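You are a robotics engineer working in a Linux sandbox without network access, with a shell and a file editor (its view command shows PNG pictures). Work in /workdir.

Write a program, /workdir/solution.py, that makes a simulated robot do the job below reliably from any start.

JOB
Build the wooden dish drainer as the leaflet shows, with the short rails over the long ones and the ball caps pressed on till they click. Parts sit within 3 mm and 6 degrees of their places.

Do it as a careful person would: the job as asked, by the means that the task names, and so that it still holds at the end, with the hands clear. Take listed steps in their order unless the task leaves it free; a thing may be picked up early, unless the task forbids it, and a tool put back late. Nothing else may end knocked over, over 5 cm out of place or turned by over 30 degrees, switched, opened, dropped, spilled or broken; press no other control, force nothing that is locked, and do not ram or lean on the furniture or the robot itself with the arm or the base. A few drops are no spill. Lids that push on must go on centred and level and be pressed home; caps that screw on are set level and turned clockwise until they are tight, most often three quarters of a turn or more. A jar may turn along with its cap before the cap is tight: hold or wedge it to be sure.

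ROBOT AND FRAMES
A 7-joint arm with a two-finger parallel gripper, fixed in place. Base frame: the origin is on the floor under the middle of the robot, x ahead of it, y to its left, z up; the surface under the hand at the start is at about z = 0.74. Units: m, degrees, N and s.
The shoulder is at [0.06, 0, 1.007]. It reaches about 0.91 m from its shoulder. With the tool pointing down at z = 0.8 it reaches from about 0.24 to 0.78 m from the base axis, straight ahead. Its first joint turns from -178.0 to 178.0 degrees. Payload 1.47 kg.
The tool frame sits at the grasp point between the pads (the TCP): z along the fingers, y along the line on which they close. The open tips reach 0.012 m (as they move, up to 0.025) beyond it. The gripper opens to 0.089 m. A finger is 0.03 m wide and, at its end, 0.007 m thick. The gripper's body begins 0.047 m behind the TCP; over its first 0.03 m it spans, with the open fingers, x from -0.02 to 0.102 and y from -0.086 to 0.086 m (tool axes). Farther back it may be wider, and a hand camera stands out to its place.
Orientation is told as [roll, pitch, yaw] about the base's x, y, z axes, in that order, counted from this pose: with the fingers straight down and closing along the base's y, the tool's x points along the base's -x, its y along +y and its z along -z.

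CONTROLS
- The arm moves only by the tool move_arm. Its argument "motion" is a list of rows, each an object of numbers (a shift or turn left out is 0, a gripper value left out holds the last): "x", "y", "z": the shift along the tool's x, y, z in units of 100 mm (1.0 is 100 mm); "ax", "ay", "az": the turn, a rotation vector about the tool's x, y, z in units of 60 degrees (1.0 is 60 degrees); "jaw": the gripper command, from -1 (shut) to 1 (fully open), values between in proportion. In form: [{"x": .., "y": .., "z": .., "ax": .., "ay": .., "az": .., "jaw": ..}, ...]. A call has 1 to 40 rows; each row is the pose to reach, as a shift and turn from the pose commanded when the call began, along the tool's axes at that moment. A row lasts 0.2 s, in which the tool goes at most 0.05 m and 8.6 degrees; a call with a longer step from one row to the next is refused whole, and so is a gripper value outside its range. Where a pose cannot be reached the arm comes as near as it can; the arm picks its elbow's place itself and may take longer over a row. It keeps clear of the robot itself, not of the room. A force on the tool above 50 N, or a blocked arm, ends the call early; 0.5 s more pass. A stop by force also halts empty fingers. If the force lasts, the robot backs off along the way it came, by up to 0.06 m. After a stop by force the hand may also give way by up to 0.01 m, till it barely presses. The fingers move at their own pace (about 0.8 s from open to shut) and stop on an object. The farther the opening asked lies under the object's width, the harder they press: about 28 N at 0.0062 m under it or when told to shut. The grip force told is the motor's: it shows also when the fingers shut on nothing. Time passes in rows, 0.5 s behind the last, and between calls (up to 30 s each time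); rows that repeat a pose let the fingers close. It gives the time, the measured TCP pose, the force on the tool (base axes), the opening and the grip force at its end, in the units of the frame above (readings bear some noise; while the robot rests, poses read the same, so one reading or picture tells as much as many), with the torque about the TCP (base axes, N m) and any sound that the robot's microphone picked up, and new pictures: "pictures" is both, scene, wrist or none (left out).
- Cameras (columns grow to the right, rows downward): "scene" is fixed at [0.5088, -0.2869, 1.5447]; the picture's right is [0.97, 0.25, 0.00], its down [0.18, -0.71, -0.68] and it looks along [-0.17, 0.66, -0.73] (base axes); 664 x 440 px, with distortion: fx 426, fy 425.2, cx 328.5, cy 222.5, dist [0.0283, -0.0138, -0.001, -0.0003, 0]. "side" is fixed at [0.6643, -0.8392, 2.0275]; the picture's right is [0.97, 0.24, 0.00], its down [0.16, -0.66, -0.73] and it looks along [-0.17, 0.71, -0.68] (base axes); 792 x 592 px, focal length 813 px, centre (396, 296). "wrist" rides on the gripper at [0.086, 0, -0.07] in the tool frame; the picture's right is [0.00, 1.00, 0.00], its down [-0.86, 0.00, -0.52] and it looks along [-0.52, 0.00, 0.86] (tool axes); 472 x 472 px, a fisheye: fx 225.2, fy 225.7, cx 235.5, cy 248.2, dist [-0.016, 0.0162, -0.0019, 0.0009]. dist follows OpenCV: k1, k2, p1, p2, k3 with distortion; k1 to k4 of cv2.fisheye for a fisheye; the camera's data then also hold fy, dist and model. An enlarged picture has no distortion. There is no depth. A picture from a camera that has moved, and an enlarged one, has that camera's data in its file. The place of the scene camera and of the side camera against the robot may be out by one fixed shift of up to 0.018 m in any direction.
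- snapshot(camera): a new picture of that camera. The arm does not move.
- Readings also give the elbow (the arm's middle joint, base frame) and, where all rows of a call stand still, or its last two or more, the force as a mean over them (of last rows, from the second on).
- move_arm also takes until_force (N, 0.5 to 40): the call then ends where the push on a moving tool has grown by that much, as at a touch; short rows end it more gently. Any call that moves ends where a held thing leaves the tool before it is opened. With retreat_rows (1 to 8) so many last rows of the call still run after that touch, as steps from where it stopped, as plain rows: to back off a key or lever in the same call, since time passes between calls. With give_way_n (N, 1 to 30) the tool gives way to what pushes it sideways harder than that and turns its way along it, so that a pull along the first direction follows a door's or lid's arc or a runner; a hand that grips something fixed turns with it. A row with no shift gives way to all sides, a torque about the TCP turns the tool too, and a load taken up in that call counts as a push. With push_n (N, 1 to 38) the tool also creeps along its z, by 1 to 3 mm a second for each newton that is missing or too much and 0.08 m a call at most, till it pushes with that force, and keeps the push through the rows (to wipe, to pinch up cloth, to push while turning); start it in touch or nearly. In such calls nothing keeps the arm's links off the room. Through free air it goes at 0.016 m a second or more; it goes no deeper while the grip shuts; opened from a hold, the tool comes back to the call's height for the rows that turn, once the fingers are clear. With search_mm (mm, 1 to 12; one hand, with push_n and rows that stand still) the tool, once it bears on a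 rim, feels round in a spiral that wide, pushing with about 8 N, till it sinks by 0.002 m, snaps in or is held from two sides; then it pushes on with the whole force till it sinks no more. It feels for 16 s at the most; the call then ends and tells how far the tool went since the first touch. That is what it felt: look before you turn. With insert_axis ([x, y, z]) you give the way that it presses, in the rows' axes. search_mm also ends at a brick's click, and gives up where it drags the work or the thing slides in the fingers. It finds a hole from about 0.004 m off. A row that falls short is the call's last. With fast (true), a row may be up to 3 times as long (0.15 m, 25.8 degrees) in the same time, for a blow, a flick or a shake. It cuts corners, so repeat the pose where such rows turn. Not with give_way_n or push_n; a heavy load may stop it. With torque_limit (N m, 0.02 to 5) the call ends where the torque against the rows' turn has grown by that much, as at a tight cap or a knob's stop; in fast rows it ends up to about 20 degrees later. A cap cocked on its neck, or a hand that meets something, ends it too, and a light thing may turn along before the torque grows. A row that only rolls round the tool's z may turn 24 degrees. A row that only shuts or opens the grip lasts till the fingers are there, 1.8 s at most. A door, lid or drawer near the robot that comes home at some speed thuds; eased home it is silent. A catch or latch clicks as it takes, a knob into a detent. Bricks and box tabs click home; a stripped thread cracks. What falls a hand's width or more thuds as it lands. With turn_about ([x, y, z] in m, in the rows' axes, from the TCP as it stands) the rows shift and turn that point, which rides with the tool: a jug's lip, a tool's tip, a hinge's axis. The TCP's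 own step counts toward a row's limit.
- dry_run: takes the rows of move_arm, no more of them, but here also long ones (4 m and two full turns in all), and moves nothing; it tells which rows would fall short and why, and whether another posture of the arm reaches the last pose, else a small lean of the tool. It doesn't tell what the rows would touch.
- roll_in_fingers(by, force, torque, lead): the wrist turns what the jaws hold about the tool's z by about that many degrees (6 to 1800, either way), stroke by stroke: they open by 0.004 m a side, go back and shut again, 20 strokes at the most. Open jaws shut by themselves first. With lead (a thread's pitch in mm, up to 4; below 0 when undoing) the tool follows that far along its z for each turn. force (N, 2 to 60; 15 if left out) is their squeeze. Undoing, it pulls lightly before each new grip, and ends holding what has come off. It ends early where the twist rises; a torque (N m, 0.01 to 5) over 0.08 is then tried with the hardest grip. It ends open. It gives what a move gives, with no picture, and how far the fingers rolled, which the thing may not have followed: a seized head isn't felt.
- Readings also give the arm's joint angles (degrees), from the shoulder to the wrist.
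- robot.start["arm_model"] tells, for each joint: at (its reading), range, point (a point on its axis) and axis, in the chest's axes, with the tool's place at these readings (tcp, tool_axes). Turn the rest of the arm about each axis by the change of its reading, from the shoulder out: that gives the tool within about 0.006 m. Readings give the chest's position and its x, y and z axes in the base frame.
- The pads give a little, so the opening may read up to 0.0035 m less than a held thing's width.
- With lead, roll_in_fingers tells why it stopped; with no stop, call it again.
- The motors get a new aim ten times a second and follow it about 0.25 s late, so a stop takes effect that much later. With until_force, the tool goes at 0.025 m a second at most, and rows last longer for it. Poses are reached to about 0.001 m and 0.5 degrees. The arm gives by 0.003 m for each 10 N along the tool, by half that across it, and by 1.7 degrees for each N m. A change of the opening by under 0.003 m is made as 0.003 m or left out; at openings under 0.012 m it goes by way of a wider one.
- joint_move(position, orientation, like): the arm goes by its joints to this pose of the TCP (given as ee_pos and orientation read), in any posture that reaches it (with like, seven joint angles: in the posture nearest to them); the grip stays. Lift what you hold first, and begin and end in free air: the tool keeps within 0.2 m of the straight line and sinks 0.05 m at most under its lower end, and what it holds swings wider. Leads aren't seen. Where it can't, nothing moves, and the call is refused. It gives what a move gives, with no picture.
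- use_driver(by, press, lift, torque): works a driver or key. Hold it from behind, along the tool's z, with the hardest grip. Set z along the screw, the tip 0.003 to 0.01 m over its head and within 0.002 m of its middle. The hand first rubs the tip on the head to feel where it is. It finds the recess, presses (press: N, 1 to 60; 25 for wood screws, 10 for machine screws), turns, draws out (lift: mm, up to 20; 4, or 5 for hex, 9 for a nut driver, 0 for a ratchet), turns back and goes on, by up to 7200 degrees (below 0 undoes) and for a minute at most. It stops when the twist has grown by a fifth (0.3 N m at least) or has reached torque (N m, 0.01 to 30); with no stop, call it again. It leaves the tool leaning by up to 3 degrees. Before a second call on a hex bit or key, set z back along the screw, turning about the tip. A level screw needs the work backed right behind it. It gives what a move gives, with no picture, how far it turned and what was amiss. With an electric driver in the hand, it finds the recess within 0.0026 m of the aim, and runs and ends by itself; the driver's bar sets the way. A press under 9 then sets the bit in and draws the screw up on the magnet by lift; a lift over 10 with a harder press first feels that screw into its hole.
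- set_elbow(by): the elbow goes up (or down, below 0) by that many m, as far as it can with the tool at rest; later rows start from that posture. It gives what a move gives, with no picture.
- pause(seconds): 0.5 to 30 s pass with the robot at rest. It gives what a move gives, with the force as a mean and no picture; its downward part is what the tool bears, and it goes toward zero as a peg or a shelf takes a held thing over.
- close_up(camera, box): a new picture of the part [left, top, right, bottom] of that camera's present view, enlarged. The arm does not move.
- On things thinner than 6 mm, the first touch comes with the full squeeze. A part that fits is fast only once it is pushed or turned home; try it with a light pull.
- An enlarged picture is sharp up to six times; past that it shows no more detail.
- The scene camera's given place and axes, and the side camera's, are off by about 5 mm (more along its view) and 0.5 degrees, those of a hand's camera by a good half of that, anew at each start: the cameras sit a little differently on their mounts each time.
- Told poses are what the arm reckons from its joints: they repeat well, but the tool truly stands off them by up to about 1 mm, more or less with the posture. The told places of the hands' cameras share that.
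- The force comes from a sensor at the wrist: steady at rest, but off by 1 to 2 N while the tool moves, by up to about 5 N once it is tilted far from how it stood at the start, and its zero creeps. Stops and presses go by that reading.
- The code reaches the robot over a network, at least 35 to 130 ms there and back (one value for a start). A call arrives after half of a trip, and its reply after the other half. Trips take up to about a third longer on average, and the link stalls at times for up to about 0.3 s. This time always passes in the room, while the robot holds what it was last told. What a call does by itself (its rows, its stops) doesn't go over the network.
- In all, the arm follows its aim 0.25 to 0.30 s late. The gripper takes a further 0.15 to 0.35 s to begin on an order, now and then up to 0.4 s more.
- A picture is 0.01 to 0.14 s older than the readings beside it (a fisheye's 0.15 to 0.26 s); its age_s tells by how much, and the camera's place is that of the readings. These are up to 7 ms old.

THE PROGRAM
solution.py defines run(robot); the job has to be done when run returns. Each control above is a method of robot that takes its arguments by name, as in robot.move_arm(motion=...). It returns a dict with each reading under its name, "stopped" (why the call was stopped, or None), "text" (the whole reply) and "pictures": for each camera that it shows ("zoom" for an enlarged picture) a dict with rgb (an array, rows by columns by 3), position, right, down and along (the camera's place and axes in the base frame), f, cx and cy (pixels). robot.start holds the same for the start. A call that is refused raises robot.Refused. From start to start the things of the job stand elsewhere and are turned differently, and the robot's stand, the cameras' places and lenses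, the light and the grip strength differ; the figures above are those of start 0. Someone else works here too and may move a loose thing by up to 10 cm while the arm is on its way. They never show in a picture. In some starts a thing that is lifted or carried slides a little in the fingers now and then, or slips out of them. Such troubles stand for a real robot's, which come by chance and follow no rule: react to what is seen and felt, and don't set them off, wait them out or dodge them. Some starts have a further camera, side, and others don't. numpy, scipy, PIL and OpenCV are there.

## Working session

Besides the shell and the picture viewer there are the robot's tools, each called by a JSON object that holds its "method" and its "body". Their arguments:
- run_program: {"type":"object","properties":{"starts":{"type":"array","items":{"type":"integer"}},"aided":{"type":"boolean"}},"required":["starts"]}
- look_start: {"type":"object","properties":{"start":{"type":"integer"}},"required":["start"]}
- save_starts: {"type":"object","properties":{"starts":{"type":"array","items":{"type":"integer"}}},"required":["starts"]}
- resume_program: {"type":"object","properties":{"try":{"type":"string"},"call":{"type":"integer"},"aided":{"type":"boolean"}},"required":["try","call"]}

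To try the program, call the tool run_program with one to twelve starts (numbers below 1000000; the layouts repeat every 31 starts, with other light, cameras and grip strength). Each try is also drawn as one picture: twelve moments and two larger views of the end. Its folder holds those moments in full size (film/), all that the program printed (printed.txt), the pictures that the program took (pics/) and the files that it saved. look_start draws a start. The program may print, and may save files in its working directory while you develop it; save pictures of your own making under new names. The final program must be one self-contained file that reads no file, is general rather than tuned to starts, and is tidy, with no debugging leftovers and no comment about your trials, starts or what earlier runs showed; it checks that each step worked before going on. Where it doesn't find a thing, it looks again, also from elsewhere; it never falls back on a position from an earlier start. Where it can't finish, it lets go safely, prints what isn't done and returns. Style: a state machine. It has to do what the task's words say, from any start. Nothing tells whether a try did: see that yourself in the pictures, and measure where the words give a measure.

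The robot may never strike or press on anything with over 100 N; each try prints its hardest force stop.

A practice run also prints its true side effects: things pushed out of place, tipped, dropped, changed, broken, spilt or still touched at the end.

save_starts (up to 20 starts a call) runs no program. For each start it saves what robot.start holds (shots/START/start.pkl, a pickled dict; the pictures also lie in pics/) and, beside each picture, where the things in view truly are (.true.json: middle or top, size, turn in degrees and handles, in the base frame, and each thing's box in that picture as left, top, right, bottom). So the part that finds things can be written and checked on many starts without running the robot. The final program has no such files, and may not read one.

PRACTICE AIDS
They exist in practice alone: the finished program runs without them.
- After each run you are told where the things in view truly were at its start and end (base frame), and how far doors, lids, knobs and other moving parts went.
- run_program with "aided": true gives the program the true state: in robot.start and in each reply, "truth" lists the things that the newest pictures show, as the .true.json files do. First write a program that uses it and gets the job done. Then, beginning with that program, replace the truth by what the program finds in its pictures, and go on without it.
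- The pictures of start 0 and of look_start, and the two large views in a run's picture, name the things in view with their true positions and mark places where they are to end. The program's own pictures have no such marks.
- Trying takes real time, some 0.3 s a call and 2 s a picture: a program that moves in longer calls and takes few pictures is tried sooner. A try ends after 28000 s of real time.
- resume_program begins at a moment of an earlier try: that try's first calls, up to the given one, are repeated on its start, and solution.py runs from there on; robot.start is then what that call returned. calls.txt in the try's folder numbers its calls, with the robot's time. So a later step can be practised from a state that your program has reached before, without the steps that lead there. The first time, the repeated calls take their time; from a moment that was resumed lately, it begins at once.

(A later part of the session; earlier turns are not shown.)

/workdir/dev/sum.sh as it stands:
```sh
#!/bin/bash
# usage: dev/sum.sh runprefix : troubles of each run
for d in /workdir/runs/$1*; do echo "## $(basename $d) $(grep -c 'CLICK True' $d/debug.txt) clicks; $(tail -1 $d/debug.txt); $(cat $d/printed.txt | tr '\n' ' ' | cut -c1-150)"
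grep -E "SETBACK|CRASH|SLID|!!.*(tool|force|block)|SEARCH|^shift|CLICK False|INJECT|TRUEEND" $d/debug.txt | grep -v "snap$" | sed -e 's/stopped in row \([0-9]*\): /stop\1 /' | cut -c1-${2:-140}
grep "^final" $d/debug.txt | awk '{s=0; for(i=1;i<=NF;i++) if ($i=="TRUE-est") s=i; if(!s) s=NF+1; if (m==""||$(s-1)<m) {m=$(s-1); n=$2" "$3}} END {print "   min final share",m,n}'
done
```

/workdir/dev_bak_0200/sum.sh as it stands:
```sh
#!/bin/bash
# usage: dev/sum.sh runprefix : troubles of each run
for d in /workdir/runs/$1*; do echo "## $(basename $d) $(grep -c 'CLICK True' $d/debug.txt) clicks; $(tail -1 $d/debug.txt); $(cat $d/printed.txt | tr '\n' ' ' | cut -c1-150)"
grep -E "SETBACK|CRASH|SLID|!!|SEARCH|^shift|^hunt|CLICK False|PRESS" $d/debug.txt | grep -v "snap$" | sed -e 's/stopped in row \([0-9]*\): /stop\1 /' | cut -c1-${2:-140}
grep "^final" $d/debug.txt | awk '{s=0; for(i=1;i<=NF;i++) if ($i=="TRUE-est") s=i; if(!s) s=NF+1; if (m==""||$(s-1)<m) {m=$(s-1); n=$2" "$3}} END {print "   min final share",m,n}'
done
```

{"method": "run_program", "body": {"starts": [124,125,127,130,134,135], "aided": true}}

```text
start 124: the program ran to its end; ended at 937 s after 537 calls; force stops 0; side effects: none; picture: runs/032_start124/film.png
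truly, at the start (base frame, m): drilled drainer board middle [0.341, 0.489, 0.752], turned -40.0 degrees; plate peg middle [0.463, 0.258, 0.807], turned -45.0 degrees; plate peg middle [0.513, 0.208, 0.807], turned -45.0 degrees; plate peg middle [0.562, 0.159, 0.807], turned -45.0 degrees; plate peg middle [0.506, 0.3, 0.807], turned -45.0 degrees; plate peg middle [0.555, 0.251, 0.807], turned -45.0 degrees; plate peg middle [0.605, 0.201, 0.807], turned -45.0 degrees; corner post middle [0.55, 0.369, 0.8], turned -45.0 degrees; corner post middle [0.591, 0.328, 0.8], turned -45.0 degrees; corner post middle [0.632, 0.287, 0.8], turned -45.0 degrees; corner post middle [0.673, 0.246, 0.8], turned -45.0 degrees; long rail middle [-0.01, 0.739, 0.767], turned 59.0 degrees; short rail middle [0.038, 0.71, 0.767], turned 59.0 degrees; long rail middle [0.086, 0.681, 0.767], turned 59.0 degrees; short rail middle [0.134, 0.652, 0.767], turned 59.0 degrees; cutlery pot middle [0.482, 0.121, 0.807], turned 156.0 degrees
truly, at the end (base frame, m): drilled drainer board middle [0.341, 0.489, 0.752], turned -40.0 degrees; plate peg middle [0.333, 0.547, 0.801], turned 34.0 degrees; plate peg middle [0.248, 0.515, 0.801], turned -10.0 degrees; plate peg middle [0.315, 0.459, 0.801], turned 49.0 degrees; plate peg middle [0.3, 0.576, 0.801], turned -11.0 degrees; plate peg middle [0.367, 0.519, 0.801], turned 35.0 degrees; plate peg middle [0.282, 0.486, 0.801], turned 50.0 degrees; corner post middle [0.307, 0.652, 0.794], turned 50.0 degrees; corner post middle [0.508, 0.482, 0.794], turned -9.0 degrees; corner post middle [0.174, 0.497, 0.794], turned 139.0 degrees; corner post middle [0.376, 0.326, 0.794], turned -10.0 degrees; long rail middle [0.275, 0.411, 0.815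], turned 140.0 degrees; short rail middle [0.442, 0.404, 0.825], turned 49.0 degrees; long rail middle [0.407, 0.567, 0.815], turned 140.0 degrees; short rail middle [0.24, 0.574, 0.825], turned 50.0 degrees; cutlery pot middle [0.396, 0.442, 0.801], turned -80.0 degrees
The dish drainer is built.

start 125: the program ran to its end; ended at 914 s after 511 calls; force stops 0; side effects: none; picture: runs/032_start125/film.png
truly, at the start (base frame, m): drilled drainer board middle [0.413, 0.015, 0.752], turned -90.0 degrees; plate peg middle [0.41, -0.245, 0.807], turned -90.0 degrees; plate peg middle [0.41, -0.315, 0.807], turned -90.0 degrees; plate peg middle [0.41, -0.385, 0.807], turned -90.0 degrees; plate peg middle [0.47, -0.245, 0.807], turned -90.0 degrees; plate peg middle [0.47, -0.315, 0.807], turned -90.0 degrees; plate peg middle [0.47, -0.385, 0.807], turned -90.0 degrees; corner post middle [0.55, -0.228, 0.8], turned -90.0 degrees; corner post middle [0.55, -0.286, 0.8], turned -90.0 degrees; corner post middle [0.55, -0.344, 0.8], turned -90.0 degrees; corner post middle [0.55, -0.402, 0.8], turned -90.0 degrees; long rail middle [0.448, 0.392, 0.767], turned 3.0 degrees; short rail middle [0.451, 0.336, 0.767], turned 3.0 degrees; long rail middle [0.454, 0.28, 0.767], turned 3.0 degrees; short rail middle [0.456, 0.224, 0.767], turned 3.0 degrees; cutlery pot middle [0.315, -0.346, 0.807], turned -175.0 degrees
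truly, at the end (base frame, m): drilled drainer board middle [0.412, 0.015, 0.752], turned -90.0 degrees; plate peg middle [0.452, 0.103, 0.801], turned -45.0 degrees; plate peg middle [0.453, 0.015, 0.801], turned 0.0 degrees; plate peg middle [0.372, 0.059, 0.801], turned 0.0 degrees; plate peg middle [0.452, 0.059, 0.801], turned 0.0 degrees; plate peg middle [0.372, 0.103, 0.801], turned -30.0 degrees; plate peg middle [0.372, 0.015, 0.801], turned 15.0 degrees; corner post middle [0.514, 0.147, 0.794], turned 0.0 degrees; corner post middle [0.515, -0.116, 0.794], turned -29.0 degrees; corner post middle [0.31, 0.146, 0.794], turned 91.0 degrees; corner post middle [0.311, -0.118, 0.794], turned -75.0 degrees; long rail middle [0.311, 0.014, 0.815], turned -90.0 degrees; short rail middle [0.413, -0.117, 0.825], turned 0.0 degrees; long rail middle [0.515, 0.016, 0.815], turned -90.0 degrees; short rail middle [0.411, 0.147, 0.825], turned 0.0 degrees; cutlery pot middle [0.413, -0.058, 0.801], turned 155.0 degrees
Not done: a post seems out of place.

start 127: the program ran to its end; ended at 1025 s after 555 calls; force stops 0; side effects: none; picture: runs/032_start127/film.png
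truly, at the start (base frame, m): drilled drainer board middle [0.47, 0.407, 0.752], turned -35.0 degrees; plate peg middle [0.605, 0.187, 0.807], turned -45.0 degrees; plate peg middle [0.654, 0.138, 0.807], turned -45.0 degrees; plate peg middle [0.704, 0.088, 0.807], turned -45.0 degrees; plate peg middle [0.647, 0.23, 0.807], turned -45.0 degrees; plate peg middle [0.697, 0.18, 0.807], turned -45.0 degrees; plate peg middle [0.746, 0.131, 0.807], turned -45.0 degrees; corner post middle [0.692, 0.298, 0.8], turned -45.0 degrees; corner post middle [0.733, 0.257, 0.8], turned -45.0 degrees; corner post middle [0.774, 0.216, 0.8], turned -45.0 degrees; corner post middle [0.815, 0.175, 0.8], turned -45.0 degrees; long rail middle [0.148, 0.663, 0.767], turned 39.0 degrees; short rail middle [0.184, 0.62, 0.767], turned 39.0 degrees; long rail middle [0.219, 0.576, 0.767], turned 39.0 degrees; short rail middle [0.254, 0.532, 0.767], turned 39.0 degrees; cutlery pot middle [0.633, 0.032, 0.807], turned -45.0 degrees
truly, at the end (base frame, m): drilled drainer board middle [0.47, 0.407, 0.752], turned -35.0 degrees; plate peg middle [0.457, 0.465, 0.801], turned 55.0 degrees; plate peg middle [0.374, 0.425, 0.801], turned -5.0 degrees; plate peg middle [0.447, 0.375, 0.801], turned -65.0 degrees; plate peg middle [0.42, 0.491, 0.801], turned -5.0 degrees; plate peg middle [0.492, 0.44, 0.801], turned -65.0 degrees; plate peg middle [0.41, 0.4, 0.801], turned 55.0 degrees; corner post middle [0.42, 0.567, 0.794], turned 55.0 degrees; corner post middle [0.636, 0.415, 0.794], turned -49.0 degrees; corner post middle [0.303, 0.4, 0.794], turned -50.0 degrees; corner post middle [0.519, 0.248, 0.794], turned 25.0 degrees; long rail middle [0.411, 0.325, 0.815], turned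 145.0 degrees; short rail middle [0.578, 0.332, 0.825], turned 55.0 degrees; long rail middle [0.528, 0.491, 0.815], turned 145.0 degrees; short rail middle [0.362, 0.483, 0.825], turned 55.0 degrees; cutlery pot middle [0.53, 0.367, 0.801], turned -80.0 degrees
Not done: a long rail seems out of place.

start 130: the program ran to its end; ended at 887 s after 503 calls; force stops 0; side effects: none; picture: runs/032_start130/film.png
truly, at the start (base frame, m): drilled drainer board middle [0.421, 0.444, 0.752], turned -43.0 degrees; plate peg middle [0.569, 0.223, 0.807], turned -45.0 degrees; plate peg middle [0.619, 0.173, 0.807], turned -45.0 degrees; plate peg middle [0.668, 0.124, 0.807], turned -45.0 degrees; plate peg middle [0.612, 0.265, 0.807], turned -45.0 degrees; plate peg middle [0.661, 0.216, 0.807], turned -45.0 degrees; plate peg middle [0.711, 0.166, 0.807], turned -45.0 degrees; corner post middle [0.656, 0.334, 0.8], turned -45.0 degrees; corner post middle [0.697, 0.293, 0.8], turned -45.0 degrees; corner post middle [0.738, 0.252, 0.8], turned -45.0 degrees; corner post middle [0.779, 0.211, 0.8], turned -45.0 degrees; long rail middle [0.122, 0.734, 0.767], turned 36.0 degrees; short rail middle [0.155, 0.689, 0.767], turned 36.0 degrees; long rail middle [0.188, 0.644, 0.767], turned 36.0 degrees; short rail middle [0.221, 0.598, 0.767], turned 36.0 degrees; cutlery pot middle [0.578, 0.08, 0.807], turned -171.0 degrees
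truly, at the end (base frame, m): drilled drainer board middle [0.421, 0.444, 0.752], turned -43.0 degrees; plate peg middle [0.416, 0.503, 0.801], turned 32.0 degrees; plate peg middle [0.329, 0.475, 0.801], turned 3.0 degrees; plate peg middle [0.394, 0.415, 0.801], turned 48.0 degrees; plate peg middle [0.384, 0.533, 0.801], turned -13.0 degrees; plate peg middle [0.448, 0.474, 0.801], turned 47.0 degrees; plate peg middle [0.362, 0.445, 0.801], turned 47.0 degrees; corner post middle [0.394, 0.609, 0.794], turned 50.0 degrees; corner post middle [0.588, 0.43, 0.794], turned 17.0 degrees; corner post middle [0.255, 0.459, 0.794], turned 17.0 degrees; corner post middle [0.449, 0.28, 0.794], turned -87.0 degrees; long rail middle [0.352, 0.37, 0.815], turned 137.0 degrees; short rail middle [0.519, 0.355, 0.825], turned 47.0 degrees; long rail middle [0.491, 0.52, 0.815], turned 137.0 degrees; short rail middle [0.324, 0.534, 0.825], turned 47.0 degrees; cutlery pot middle [0.476, 0.396, 0.801], turned 131.0 degrees
The dish drainer is built.

start 134: the program ran to its end; ended at 1106 s after 602 calls; force stops 0; side effects: none; picture: runs/032_start134/film.png
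truly, at the start (base frame, m): drilled drainer board middle [0.531, 0.138, 0.752], turned -98.0 degrees; plate peg middle [0.46, -0.095, 0.807], turned -90.0 degrees; plate peg middle [0.46, -0.165, 0.807], turned -90.0 degrees; plate peg middle [0.46, -0.235, 0.807], turned -90.0 degrees; plate peg middle [0.52, -0.095, 0.807], turned -90.0 degrees; plate peg middle [0.52, -0.165, 0.807], turned -90.0 degrees; plate peg middle [0.52, -0.235, 0.807], turned -90.0 degrees; corner post middle [0.6, -0.078, 0.8], turned -90.0 degrees; corner post middle [0.6, -0.136, 0.8], turned -90.0 degrees; corner post middle [0.6, -0.194, 0.8], turned -90.0 degrees; corner post middle [0.6, -0.252, 0.8], turned -90.0 degrees; long rail middle [0.505, 0.591, 0.767], turned -11.0 degrees; short rail middle [0.494, 0.536, 0.767], turned -11.0 degrees; long rail middle [0.484, 0.481, 0.767], turned -11.0 degrees; short rail middle [0.473, 0.426, 0.767], turned -11.0 degrees; cutlery pot middle [0.37, -0.225, 0.807], turned -90.0 degrees
truly, at the end (base frame, m): drilled drainer board middle [0.531, 0.138, 0.752], turned -98.0 degrees; plate peg middle [0.577, 0.175, 0.801], turned -24.0 degrees; plate peg middle [0.504, 0.231, 0.801], turned -53.0 degrees; plate peg middle [0.491, 0.144, 0.801], turned -8.0 degrees; plate peg middle [0.583, 0.219, 0.801], turned -54.0 degrees; plate peg middle [0.57, 0.132, 0.801], turned -26.0 degrees; plate peg middle [0.497, 0.187, 0.801], turned -5.0 degrees; corner post middle [0.651, 0.254, 0.794], turned 9.0 degrees; corner post middle [0.613, -0.007, 0.794], turned -8.0 degrees; corner post middle [0.449, 0.283, 0.794], turned 82.0 degrees; corner post middle [0.411, 0.022, 0.794], turned -52.0 degrees; long rail middle [0.431, 0.153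, 0.815], turned 82.0 degrees; short rail middle [0.512, 0.007, 0.825], turned 171.0 degrees; long rail middle [0.632, 0.124, 0.815], turned -98.0 degrees; short rail middle [0.55, 0.269, 0.825], turned -8.0 degrees; cutlery pot middle [0.521, 0.067, 0.801], turned 22.0 degrees
The dish drainer is built.

start 135: the program ran to its end; ended at 1035 s after 555 calls; force stops 0; side effects: none; picture: runs/032_start135/film.png
truly, at the start (base frame, m): drilled drainer board middle [0.51, -0.05, 0.752], turned -90.0 degrees; plate peg middle [0.46, -0.295, 0.807], turned -90.0 degrees; plate peg middle [0.46, -0.365, 0.807], turned -90.0 degrees; plate peg middle [0.46, -0.435, 0.807], turned -90.0 degrees; plate peg middle [0.52, -0.295, 0.807], turned -90.0 degrees; plate peg middle [0.52, -0.365, 0.807], turned -90.0 degrees; plate peg middle [0.52, -0.435, 0.807], turned -90.0 degrees; corner post middle [0.6, -0.278, 0.8], turned -90.0 degrees; corner post middle [0.6, -0.336, 0.8], turned -90.0 degrees; corner post middle [0.6, -0.394, 0.8], turned -90.0 degrees; corner post middle [0.6, -0.452, 0.8], turned -90.0 degrees; long rail middle [0.488, 0.346, 0.767], turned -1.0 degrees; short rail middle [0.487, 0.29, 0.767], turned -1.0 degrees; long rail middle [0.486, 0.234, 0.767], turned -1.0 degrees; short rail middle [0.485, 0.178, 0.767], turned -1.0 degrees; cutlery pot middle [0.359, -0.393, 0.807], turned 150.0 degrees
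truly, at the end (base frame, m): drilled drainer board middle [0.51, -0.05, 0.752], turned -90.0 degrees; plate peg middle [0.55, -0.006, 0.801], turned -119.0 degrees; plate peg middle [0.47, 0.038, 0.801], turned -45.0 degrees; plate peg middle [0.47, -0.05, 0.801], turned -105.0 degrees; plate peg middle [0.55, 0.038, 0.801], turned -60.0 degrees; plate peg middle [0.55, -0.05, 0.801], turned -120.0 degrees; plate peg middle [0.47, -0.006, 0.801], turned -119.0 degrees; corner post middle [0.612, 0.082, 0.794], turned 0.0 degrees; corner post middle [0.613, -0.182, 0.794], turned -30.0 degrees; corner post middle [0.408, 0.082, 0.794], turned 0.0 degrees; corner post middle [0.408, -0.182, 0.794], turned -1.0 degrees; long rail middle [0.409, -0.05, 0.815], turned 90.0 degrees; short rail middle [0.51, -0.182, 0.825], turned 0.0 degrees; long rail middle [0.613, -0.05, 0.815], turned -90.0 degrees; short rail middle [0.51, 0.082, 0.825], turned 0.0 degrees; cutlery pot middle [0.511, -0.123, 0.801], turned 33.0 degrees
The dish drainer is built.
```

```bash
cd /workdir; dev/sum.sh 032 220; grep -E "^final|^board" runs/032_start125/debug.txt | tail -22 | cut -c1-150;  grep -E "^final|^board" runs/032_start127/debug.txt | tail -18 | cut -c1-150
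```

```text
## 032_start124 4 clicks; cpu 151.2769 calls 537; The dish drainer is built. 
shift 6.5164 [  8.5    0.57   0.77 -20.66   5.52  75.05] 0.044
shift 9.2897 [ 17.92   0.7    0.77   6.36 -13.53 -61.51] 0.044
TRUEEND 15 [(1.0, 'corner post', [-0.8, 0.2, -0.5], 0), (0.9, 'plate peg', [0.2, -0.9, 0.0], 0), (0.9, 'corner post', [-0.3, 0.7, -0.5], 0)] [(0.3, 'cutlery pot', [0.1, -0.3, 0.0], 0)]
   min final share 0.3933 cutlery pot
## 032_start125 4 clicks; cpu 136.7649 calls 511; Not done: a post seems out of place. 
shift 27.261 [ -30.5     0.23    0.77    8.41    8.56 -134.5 ] 0.044
TRUEEND 15 [(0.9, 'cutlery pot', [0.9, 0.2, 0.0], 0), (0.8, 'short rail', [-0.1, -0.8, -0.0], 0), (0.8, 'long rail', [-0.6, 0.6, -0.0], 0)] [(0.9, 'cutlery pot', [0.9, 0.2, 0.0], 0)]
   min final share 0.326 cutlery pot
## 032_start127 4 clicks; cpu 173.8024 calls 555; Not done: a long rail seems out of place. 
shift 44.8251 [  -0.26    0.5     0.77   12.63  -12.37 -134.4 ] 0.044
shift 16.1755 [  12.46    0.61    0.8   -19.14    7.55 -111.53] 0.044
SETBACK Setback('a ball cap is not where it was') 
shift 18.3903 [  12.44    0.69    0.8     2.22   -2.63 -139.8 ] 0.044
TRUEEND 15 [(1.9, 'cutlery pot', [0.8, 1.7, 0.0], 0), (1.1, 'long rail', [-0.4, 1.0, -0.0], 0), (0.8, 'plate peg', [0.8, -0.0, 0.0], 0)] [(1.9, 'cutlery pot', [0.8, 1.7, 0.0], 0)]
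   min final share 0.3278 cutlery pot
## 032_start130 4 clicks; cpu 144.878 calls 503; The dish drainer is built. 
SLID peg [0.3623 0.4442 0.7951] [ 2.67  0.81 -2.68  0.33  0.4  -0.02] 121 0.6798
SETBACK Setback('the fingers missed a ball cap') 
SETBACK Setback('a ball cap is not where it was') 
TRUEEND 15 [(1.9, 'cutlery pot', [1.0, 1.6, 0.0], 0), (0.8, 'short rail', [0.4, 0.7, -0.0], 0), (0.8, 'long rail', [-0.1, 0.8, -0.0], 0)] [(1.9, 'cutlery pot', [1.0, 1.6, 0.0], 0)]
   min final share 0.4239 cutlery pot
## 032_start134 4 clicks; cpu 199.503 calls 602; The dish drainer is built. 
SLID post [ 0.6142 -0.0068  0.7833] [ 4.61 -1.07 -3.91 -0.8   0.13  0.03] 140 0.7179
   !! call 301 move_arm stop16 the held thing left the tool; the commanded pose is now the measured one thud
SETBACK Setback('stop16 the held thing left the tool; the commanded pose is now the measured one') 
shift 1.117 [-43.83   0.5    0.77  -0.04  -4.42  -0.5 ] 0.044
shift 56.4651 [-30.92   0.47   0.8   39.69  27.75 124.96] 0.044
shift 3.1251 [-26.83   0.52   0.8  -13.42  -6.08 -65.64] 0.044
shift 71.3233 [-26.38   0.68   0.77  -8.95 -12.04 144.65] 0.044
shift 4.2209 [ -23.69    0.6     0.8   -55.99   12.5  -102.58] 0.044
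SLID cutlery pot [0.5219 0.0667 0.8474] [-3.67 -0.48  2.12 -0.19 -0.22 -0.01] 278 0.5451
TRUEEND 15 [(1.2, 'long rail', [-0.6, 1.1, -0.0], 0), (0.8, 'long rail', [-0.8, 0.1, -0.0], 0), (0.7, 'plate peg', [0.6, 0.4, 0.0], 0)] [(0.7, 'cutlery pot', [-0.4, 0.5, 0.0], 0)]
   min final share 0.4073 cutlery pot
## 032_start135 4 clicks; cpu 167.5799 calls 555; The dish drainer is built. 
shift 29.6918 [ -12.22    0.61    0.77    0.     -0.   -167.78] 0.044
shift 26.7637 [  5.14   0.3    0.77 -11.95   1.08 174.86] 0.044
SLID cutlery pot [ 0.51   -0.1183  0.8496] [ 1.03 -0.46 -3.49 -0.65  1.05 -0.04] 277 0.5723
TRUEEND 15 [(1.3, 'cutlery pot', [1.0, 0.8, 0.0], 0), (0.9, 'long rail', [0.1, 0.9, -0.0], 0), (0.9, 'long rail', [-0.1, 0.9, -0.0], 0)] [(1.3, 'cutlery pot', [1.0, 0.8, 0.0], 0)]
   min final share 0.3519 cutlery pot
board [0.8905 0.2017 0.    ] 0.355 230 0.5913
board [0.38   0.0505 0.    ] -0.0747 164 0.5046
board [-0.5405  0.5972  0.    ] -0.0639 676 0.5281
final peg [-0.71 -0.52  0.85 -0.01  0.11  0.  ] 114 0.4672 TRUE-est [-0.3 -1.1 -0.8] tilt 0 yaw -45.0
final peg [-0.71 -0.86 -1.89 -0.2  -0.17  0.  ] 156 0.5379 TRUE-est [ 0.4 -1.4  1.9] tilt 0 yaw 0.0
final peg [-0.61 -0.69 -0.66  0.17 -0.27  0.  ] 203 0.7123 TRUE-est [-0.1 -1.   0.7] tilt 0 yaw 0.0
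final peg [-0.69 -0.52  0.01  0.33 -0.02  0.  ] 145 0.58 TRUE-est [-0.2 -1.3 -0. ] tilt 0 yaw 0.0
final peg [-0.77 -0.87 -1.2  -0.03 -0.25  0.  ] 164 0.5775 TRUE-est [ 0.1 -1.1  1.2] tilt 0 yaw -30.0
final peg [-0.95 -0.72 -0.83  0.28  0.09  0.  ] 178 0.6667 TRUE-est [-0.2 -1.   0.8] tilt 0 yaw 15.0
final post [ 0.08 -0.08  0.12  0.11  0.05  0.  ] 16 0.64 TRUE-est [-0.4 -0.7 -0.6] tilt 0 yaw 0.0
final post [-1.2  -1.65 -2.4  -0.33 -1.04  0.  ] 25 0.6098 TRUE-est [ 0.5 -1.9  1.9] tilt 0 yaw -29.0
final post [-0.7  -1.11 -0.34  0.91 -0.    0.  ] 30 0.6122 TRUE-est [ 1.3 -1.5 -0.2] tilt 0 yaw 91.0
final post [ 0.42 -0.46 -1.64  0.3   0.44  0.  ] 24 0.6486 TRUE-est [-0.2 -0.   1.1] tilt 0 yaw -75.0
final long rail [-0.62 -0.07  0.67 -2.78 -0.12  0.  ] 231 0.8587 TRUE-est [-0.4 -1.4 -0.7] tilt 0 yaw -90.0
final short rail [ 0.14 -1.09 -1.72 -2.4   0.21  0.  ] 151 0.6864 TRUE-est [-1.1  0.5  1.7] tilt 0 yaw 0.0
final long rail [ 0.84  0.64 -2.32  1.29  0.54  0.  ] 200 0.6803 TRUE-est [-0.8  1.   2.3] tilt 0 yaw -90.0
final short rail [ 0.39  0.48 -0.49  2.23  0.15  0.  ] 157 0.6886 TRUE-est [-1.9 -0.6  0.5] tilt 0 yaw 0.0
final cutlery pot [ 0.62  0.63 -0.76  0.3  -0.21  0.  ] 177 0.326 TRUE-est [-0.9 -0.9  0.8] tilt 0 yaw 155.0
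final ball cap [-0.47 -0.21 -0.55 -0.6   0.04  0.  ] 113 0.5567 
final ball cap [ 0.25 -0.28 -1.59 -0.07  0.51  0.  ] 100 0.5376 
final ball cap [-0.39 -0.59  0.56  0.07 -0.07  0.  ] 93 0.7045 
final ball cap [-0.04 -0.54  0.13  0.15 -0.01  0.  ] 117 0.6802 
final peg [-0.45 -0.06 -2.42  0.54  0.18  0.  ] 132 0.6408 TRUE-est [-0.6 -0.4  2.4] tilt 0 yaw -5.0
final peg [ 0.36  0.52 -0.41  0.47 -0.41  0.  ] 185 0.7034 TRUE-est [-0.1 -0.2  0.4] tilt 0 yaw -65.0
final peg [-0.35 -1.2  -1.56 -0.5  -0.14  0.  ] 169 0.6525 TRUE-est [-0.3  0.2  1.6] tilt 0 yaw -5.0
final peg [-0.24  0.55 -1.37  0.35 -0.03  0.  ] 190 0.6643 TRUE-est [-1.  -0.9  1.4] tilt 0 yaw -65.0
final peg [-0.41 -0.6  -0.04 -0.3   0.18  0.  ] 185 0.6584 TRUE-est [-0.8 -0.3  0. ] tilt 0 yaw 55.0
final post [ 0.3  -0.65 -0.04  0.36 -0.16  0.  ] 27 0.6585 TRUE-est [-0.4  0.7 -0.5] tilt 0 yaw 55.0
final post [-0.57 -0.4  -0.47  0.02 -0.28  0.  ] 19 0.5758 TRUE-est [ 0.1 -0.4 -0. ] tilt 0 yaw -49.0
final post [ 0.12 -0.25 -0.05  0.84  0.41  0.  ] 17 0.6538 TRUE-est [-0.3  0.7 -0.4] tilt 0 yaw -50.0
final post [-0.17  0.38  0.22 -0.43  0.33  0.  ] 27 0.8438 TRUE-est [-0.9 -1.  -0.7] tilt 0 yaw 25.0
final long rail [ 0.   -0.06 -0.73 -1.05 -0.1   0.  ] 171 0.7435 TRUE-est [-0.5  0.6  0.7] tilt 0 yaw 145.0
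final short rail [-0.49  0.18 -0.29 -0.89 -0.01  0.  ] 135 0.5769 TRUE-est [0.4 0.4 0.3] tilt 0 yaw 55.0
final long rail [-0.88  0.65 -2.98  1.23 -0.12  0.  ] 214 0.7379 TRUE-est [-0.4 -1.2  3. ] tilt 0 yaw 145.0
final short rail [ 0.5  -0.14 -0.39  2.08  0.35  0.  ] 156 0.7324 TRUE-est [-0.7 -1.   0.4] tilt 0 yaw 55.0
final cutlery pot [-0.62  0.62  0.56  0.25  0.26  0.  ] 179 0.3278 TRUE-est [ 1.1  0.1 -0.6] tilt 0 yaw -80.0
final ball cap [-0.04 -0.79 -0.59  0.34 -0.06  0.  ] 49 0.5904 
final ball cap [-0.17  0.41 -1.51  0.51  0.35  0.  ] 99 0.5077 
final ball cap [ 0.01  0.37 -1.4  -0.31 -0.57  0.  ] 110 0.5789 
final ball cap [-0.59  0.18 -0.05  0.47  0.13  0.  ] 137 0.6462 
```

```bash
cd /workdir; for n in 124 125 127 130 134 135; do echo "#### $n"; grep -A22 "== approach cutlery" runs/032_start$n/debug.txt | grep -vE "^==|state at|^final|^hold" | cut -c1-160; done
```

```text
#### 124
approach cutlery pot [0.4818 0.12   0.7528] [0.34 0.12 0.   0.   0.   0.  ] 218 0.507
   pic 50 tilt 0.0 TRUE-est [ 0.2  1.  -0.8] tilt 0 yaw 156.0
down None [-0.0162 -0.0786 -0.0533] [0.4 0.  0.2]
shut 0.0588 [0.3  0.3  0.11] [-0.05  0.05  0.  ]
goal [52.74  0.56  0.85  0.   -0.   86.77]
board [ 0.5761 -1.1139  0.    ] 0.1786 341 0.7986
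stayed cutlery pot [0.3965 0.442  0.8486] [-0.39 -0.18  0.39  0.18  0.11  0.  ] 216 0.4444
   pic 51 tilt 0.1 TRUE-est [-0.6  1.1 -0.6] tilt 0 yaw -80.0
in stopped in row 10: the force o [-0.014   0.328   0.4262] [0.28 0.04 0.11]
board [-0.8533 -0.1257  0.    ] 0.0605 193 0.6701
seated cutlery pot 0.533
board [0.4596 0.7112 0.    ] -0.0848 715 0.5336
#### 125
approach cutlery pot [ 0.3151 -0.3449  0.7528] [0.19 0.08 0.   0.   0.   0.  ] 155 0.3588
   pic 48 tilt 0.0 TRUE-est [-0.1 -1.1 -0.8] tilt 0 yaw -175.0
down None [ 0.0754  0.1381 -0.2511] [0.4 0.4 0.7]
shut 0.0589 [0.22 0.27 0.63] [-0.06  0.06  0.  ]
goal [ -9.     0.36   0.85  -0.1   -0.02 -80.92]
board [0.8905 0.2017 0.    ] 0.355 230 0.5913
stayed cutlery pot [ 0.4121 -0.0555  0.849 ] [-0.08 -0.43  0.72 -0.19 -0.28 -0.01] 263 0.5367
   pic 49 tilt 0.4 TRUE-est [-0.4 -1.2  0. ] tilt 0 yaw 155.0
in stopped in row 9: the force on [0.2173 0.1189 0.5904] [ 0.16 -0.15  0.19]
board [0.38   0.0505 0.    ] -0.0747 164 0.5046
seated cutlery pot 0.5934
board [-0.5405  0.5972  0.    ] -0.0639 676 0.5281
#### 127
approach cutlery pot [0.6328 0.0322 0.7518] [-0.    0.63  0.    0.    0.    0.  ] 206 0.4769
   pic 53 tilt 0.0 TRUE-est [ 0.2 -0.2  0.2] tilt 0 yaw -45.0
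down None [-0.3042 -0.6769  0.3156] [0.2 0.3 0.1]
shut 0.0585 [0.16 0.43 0.18] [-0.05  0.    0.04]
goal [ 38.11   0.59   0.85   0.    -0.   -73.08]
board [ 0.6279 -0.1825  0.    ] 0.1789 163 0.4347
stayed cutlery pot [0.5281 0.3672 0.8508] [-0.04 -0.33  0.12 -0.2  -0.31 -0.01] 214 0.435
   pic 54 tilt 0.5 TRUE-est [ 0.5 -1.2 -0.8] tilt 0 yaw -80.0
in stopped in row 10: the force o [-0.042  -0.0222 -0.0725] [0.12 0.4  0.23]
board [ 0.5534 -0.375   0.    ] -0.1476 169 0.4927
seated cutlery pot 0.4808
board [-0.4902  0.5172  0.    ] -0.0714 624 0.486
#### 130
approach cutlery pot [0.5775 0.08   0.7521] [-0.03  0.14  0.    0.    0.    0.  ] 253 0.5884
   pic 50 tilt 0.0 TRUE-est [ 0.5  0.  -0.1] tilt 0 yaw -171.0
down None [ 0.2885  0.1005 -0.2063] [ 0.6 -0.3  0.4]
shut 0.0584 [ 0.75 -0.29  0.45] [ 0.02  0.1  -0.01]
goal [ 43.59   0.57   0.85  -0.2   -0.01 -86.71]
board [ 0.12   -0.8577  0.    ] 0.0661 278 0.7374
stayed cutlery pot [0.4751 0.3963 0.8499] [-0.19 -0.35  0.27 -0.11 -0.1  -0.  ] 295 0.6008
   pic 51 tilt 0.3 TRUE-est [-0.3 -0.5  0.1] tilt 0 yaw 131.0
in stopped in row 10: the force o [0.1212 0.3132 0.0998] [ 0.04 -0.05  0.04]
board [ 0.0646 -0.0249  0.    ] 0.0293 221 0.6597
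seated cutlery pot 0.5604
board [-0.4243  0.6446  0.    ] -0.1036 882 0.6923
#### 134
approach cutlery pot [ 0.3699 -0.2246  0.754 ] [-0.25 -0.16  0.    0.    0.    0.  ] 220 0.5093
   pic 59 tilt 0.0 TRUE-est [ 0.1 -0.4 -2. ] tilt 0 yaw -90.0
down None [-0.0903 -0.0205  0.5157] [-0.2 -0.2  0.5]
shut 0.0589 [-0.3  -0.27  0.45] [ 0.02 -0.09 -0.02]
goal [ 8.24  0.47  0.85 -0.12 -0.07 73.39]
board [ 0.6302 -1.1892  0.    ] 0.0426 323 0.7564
stayed cutlery pot [0.5219 0.0671 0.8491] [-0.59 -0.28  0.5  -0.04  0.51  0.01] 223 0.446
   pic 60 tilt 0.4 TRUE-est [ 0.2  0.3 -2.1] tilt 0 yaw 22.0
SLID cutlery pot [0.5219 0.0667 0.8474] [-3.67 -0.48  2.12 -0.19 -0.22 -0.01] 278 0.5451
   pic 61 tilt 0.4 TRUE-est [ 0.2 -0.1 -0.4] tilt 0 yaw 22.0
in stopped in row 10: the force o [-0.15    0.0258  0.4189] [0.01 0.27 0.17]
board [-0.3933  0.0915  0.    ] 0.0793 182 0.6298
seated cutlery pot 0.544
#### 135
approach cutlery pot [ 0.3598 -0.3941  0.7521] [ 0.62 -0.01  0.    0.    0.    0.  ] 221 0.5116
   pic 50 tilt 0.0 TRUE-est [-0.8  1.1 -0.1] tilt 0 yaw 149.0
down None [-0.7087  0.4588  0.3692] [0.  0.1 0.3]
shut 0.058 [0.12 0.24 0.36] [-0.02  0.06  0.02]
goal [-15.29   0.47   0.85   0.    -0.   -74.62]
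board [0.132  0.3036 0.    ] 0.1316 246 0.6029
stayed cutlery pot [ 0.5117 -0.1234  0.8497] [-0.45 -0.22  0.37  0.15 -0.14 -0.  ] 263 0.5389
   pic 51 tilt 0.4 TRUE-est [-0.3  0.6  0.3] tilt 0 yaw 120.0
in stopped in row 5: the force on [-0.16 -0.2  11.72] [-0.11  0.16 -0.29]
PRESS None [ 1.04  1.9  10.62] [-0.69  2.27  7.75]
board [-0.4032 -0.2463  0.    ] 0.017 202 0.6196
seated cutlery pot 0.272
board [-0.4929  0.102   0.    ] -0.2905 551 0.4795
measure 0.505 [(0.5, 10), (0.47, 14), (0.46, 12), (0.46, 2), (0.46, 12), (0.42, 11), (0.4, 9)] [0.05 0.04 0.05 0.05 0.06 0.  ]
study cutlery pot [ 0.5177 -0.122   0.7506] [0.4  0.52 1.11 0.32 0.36 0.  ] 314 0.3237
--
approach cutlery pot [ 0.5153 -0.1236  0.7506] [-1.84 -1.49  0.    0.    0.   -3.34] 127 0.3432
   pic 53 tilt 10.8 TRUE-est [-2.8 -0.4  1.3] tilt 13 yaw 121.0
down None [-0.0428 -0.0086  0.1372] [-0.1  0.1  0.3]
shut 0.0583 [ 0.15 -0.07  0.34] [0.05 0.05 0.02]
goal [-15.28   0.47   0.85   0.1    0.09 -74.47]
board [0.9129 0.1604 0.    ] 0.291 266 0.6488
stayed cutlery pot [ 0.511  -0.1219  0.8497] [-0.18 -0.03  0.23  0.13 -0.29  0.01] 224 0.4562
   pic 54 tilt 0.7 TRUE-est [-0.8  1.6  0.3] tilt 4 yaw 32.0
SLID cutlery pot [ 0.51   -0.1183  0.8496] [ 1.03 -0.46 -3.49 -0.65  1.05 -0.04] 277 0.5723
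   pic 55 tilt 3.5 TRUE-est [-0.6  0.6  0.5] tilt 4 yaw 32.0
in stopped in row 6: the force on [ 0.16 -0.14 11.18] [-0.28 -0.03 -0.05]
PRESS None [-0.14  0.26 11.08] [-2.44  0.8   7.99]
board [-0.3354  0.0175  0.    ] -0.0517 224 0.6455
seated cutlery pot 0.5769
board [-0.7243 -0.1002  0.    ] -0.181 532 0.4594
```

```bash
cd /workdir; python3 - <<'EOF'
import cv2,numpy as np
ims=[cv2.imread(f'runs/032_start135/f{n:03d}.jpg') for n in (51,52)]
print([i.shape for i in ims])
w=max(i.shape[1] for i in ims)
cv2.imwrite('v/a.png',np.vstack([np.pad(i,((0,0),(0,w-i.shape[1]),(0,0))) for i in ims]))
EOF
grep -A60 "== approach cutlery" runs/032_start135/debug.txt | cut -c1-160 | sed -n 8,75p | grep -v "^final"
```

```text
[(472, 1416, 3), (472, 1416, 3)]
== carry cutlery pot 912.5 [-12.5  13.4 -42.1 118.6  11.3  51.9  -0.9]
goal [-15.29   0.47   0.85   0.    -0.   -74.62]
== align cutlery pot 916.6 [ 12.5   0.3 -27.9 118.9   0.3  60.6  74.1]
board [0.132  0.3036 0.    ] 0.1316 246 0.6029
stayed cutlery pot [ 0.5117 -0.1234  0.8497] [-0.45 -0.22  0.37  0.15 -0.14 -0.  ] 263 0.5389
   pic 51 tilt 0.4 TRUE-est [-0.3  0.6  0.3] tilt 0 yaw 120.0
== insert cutlery pot 919.9 [ 12.5   0.7 -27.8 118.8   0.   60.7  74.4]
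in stopped in row 5: the force on [-0.16 -0.2  11.72] [-0.11  0.16 -0.29]
PRESS None [ 1.04  1.9  10.62] [-0.69  2.27  7.75]
== release cutlery pot 931.7 [ 11.2   8.8 -26.8 126.    5.   46.7  70.9]
board [-0.4032 -0.2463  0.    ] 0.017 202 0.6196
seated cutlery pot 0.272
== study cutlery pot 935.0 [ 11.5   5.6 -27.1 123.8   2.8  51.8  72.4]
board [-0.4929  0.102   0.    ] -0.2905 551 0.4795
measure 0.505 [(0.5, 10), (0.47, 14), (0.46, 12), (0.46, 2), (0.46, 12), (0.42, 11), (0.4, 9)] [0.05 0.04 0.05 0.05 0.06 0.  ]
study cutlery pot [ 0.5177 -0.122   0.7506] [0.4  0.52 1.11 0.32 0.36 0.  ] 314 0.3237
   pic 52 tilt 10.8 TRUE-est [-4.6 -1.9  1.3] tilt 13 yaw 121.0
socket 0.1926
== choose cutlery pot 947.9 [  -1.4    0.2   -8.7  123.4   -8.    53.4 -113. ]
   state at call 518 seated 18
== approach cutlery pot 947.9 [  -1.4    0.2   -8.7  123.4   -8.    53.4 -113. ]
hold 1.4844 [-12.9    0.46   0.85  -9.33  -5.41  15.12] 0.077
approach cutlery pot [ 0.5153 -0.1236  0.7506] [-1.84 -1.49  0.    0.    0.   -3.34] 127 0.3432
   pic 53 tilt 10.8 TRUE-est [-2.8 -0.4  1.3] tilt 13 yaw 121.0
== pick cutlery pot 961.8 [ -1.6  -0.2  -7.7 128.7 -13.2  47.6  -2.9]
down None [-0.0428 -0.0086  0.1372] [-0.1  0.1  0.3]
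shut 0.0583 [ 0.15 -0.07  0.34] [0.05 0.05 0.02]
== carry cutlery pot 971.2 [ -1.6  -3.   -7.4 125.1 -12.6  54.4  -1.1]
goal [-15.28   0.47   0.85   0.1    0.09 -74.47]
== align cutlery pot 975.7 [ -5.7   0.5  -9.8 118.7   0.6  61.   73.9]
board [0.9129 0.1604 0.    ] 0.291 266 0.6488
stayed cutlery pot [ 0.511  -0.1219  0.8497] [-0.18 -0.03  0.23  0.13 -0.29  0.01] 224 0.4562
   pic 54 tilt 0.7 TRUE-est [-0.8  1.6  0.3] tilt 4 yaw 32.0
SLID cutlery pot [ 0.51   -0.1183  0.8496] [ 1.03 -0.46 -3.49 -0.65  1.05 -0.04] 277 0.5723
   pic 55 tilt 3.5 TRUE-est [-0.6  0.6  0.5] tilt 4 yaw 32.0
== insert cutlery pot 979.1 [ -5.   -0.5  -9.1 120.6  -3.4  58.6  77.5]
in stopped in row 6: the force on [ 0.16 -0.14 11.18] [-0.28 -0.03 -0.05]
PRESS None [-0.14  0.26 11.08] [-2.44  0.8   7.99]
== release cutlery pot 990.9 [ -5.1   6.8  -9.2 128.1  -2.9  44.   77.7]
board [-0.3354  0.0175  0.    ] -0.0517 224 0.6455
seated cutlery pot 0.5769
== study cutlery pot 994.5 [ -4.9   3.7  -9.2 125.8  -3.3  49.5  77.8]
board [-0.7243 -0.1002  0.    ] -0.181 532 0.4594
measure 0.4429 [(0.44, 1), (0.43, 1), (0.37, 3), (0.36, 2), (0.34, 7), (0.28, 10), (0.27, 10)] [0.04 0.03 0.04 0.04 0.04 0.  ]
study cutlery pot [ 0.5115 -0.1237  0.7465] [ 0.11 -1.06 -0.77 -0.12 -0.82  0.  ] 374 0.3751
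   pic 56 tilt 0.3 TRUE-est [-0.3  0.4 -0.5] tilt 0 yaw 33.0
socket 0.4151
== choose cutlery pot 1007.5 [  -8.4  -17.6   -6.6  143.4  -13.1   50.1 -112.8]
   state at call 548 seated 19
== inspect cutlery pot 1007.5 [  -8.4  -17.6   -6.6  143.4  -13.1   50.1 -112.8]
board [-0.0769  0.0283  0.    ] -0.0171 763 0.5635
```

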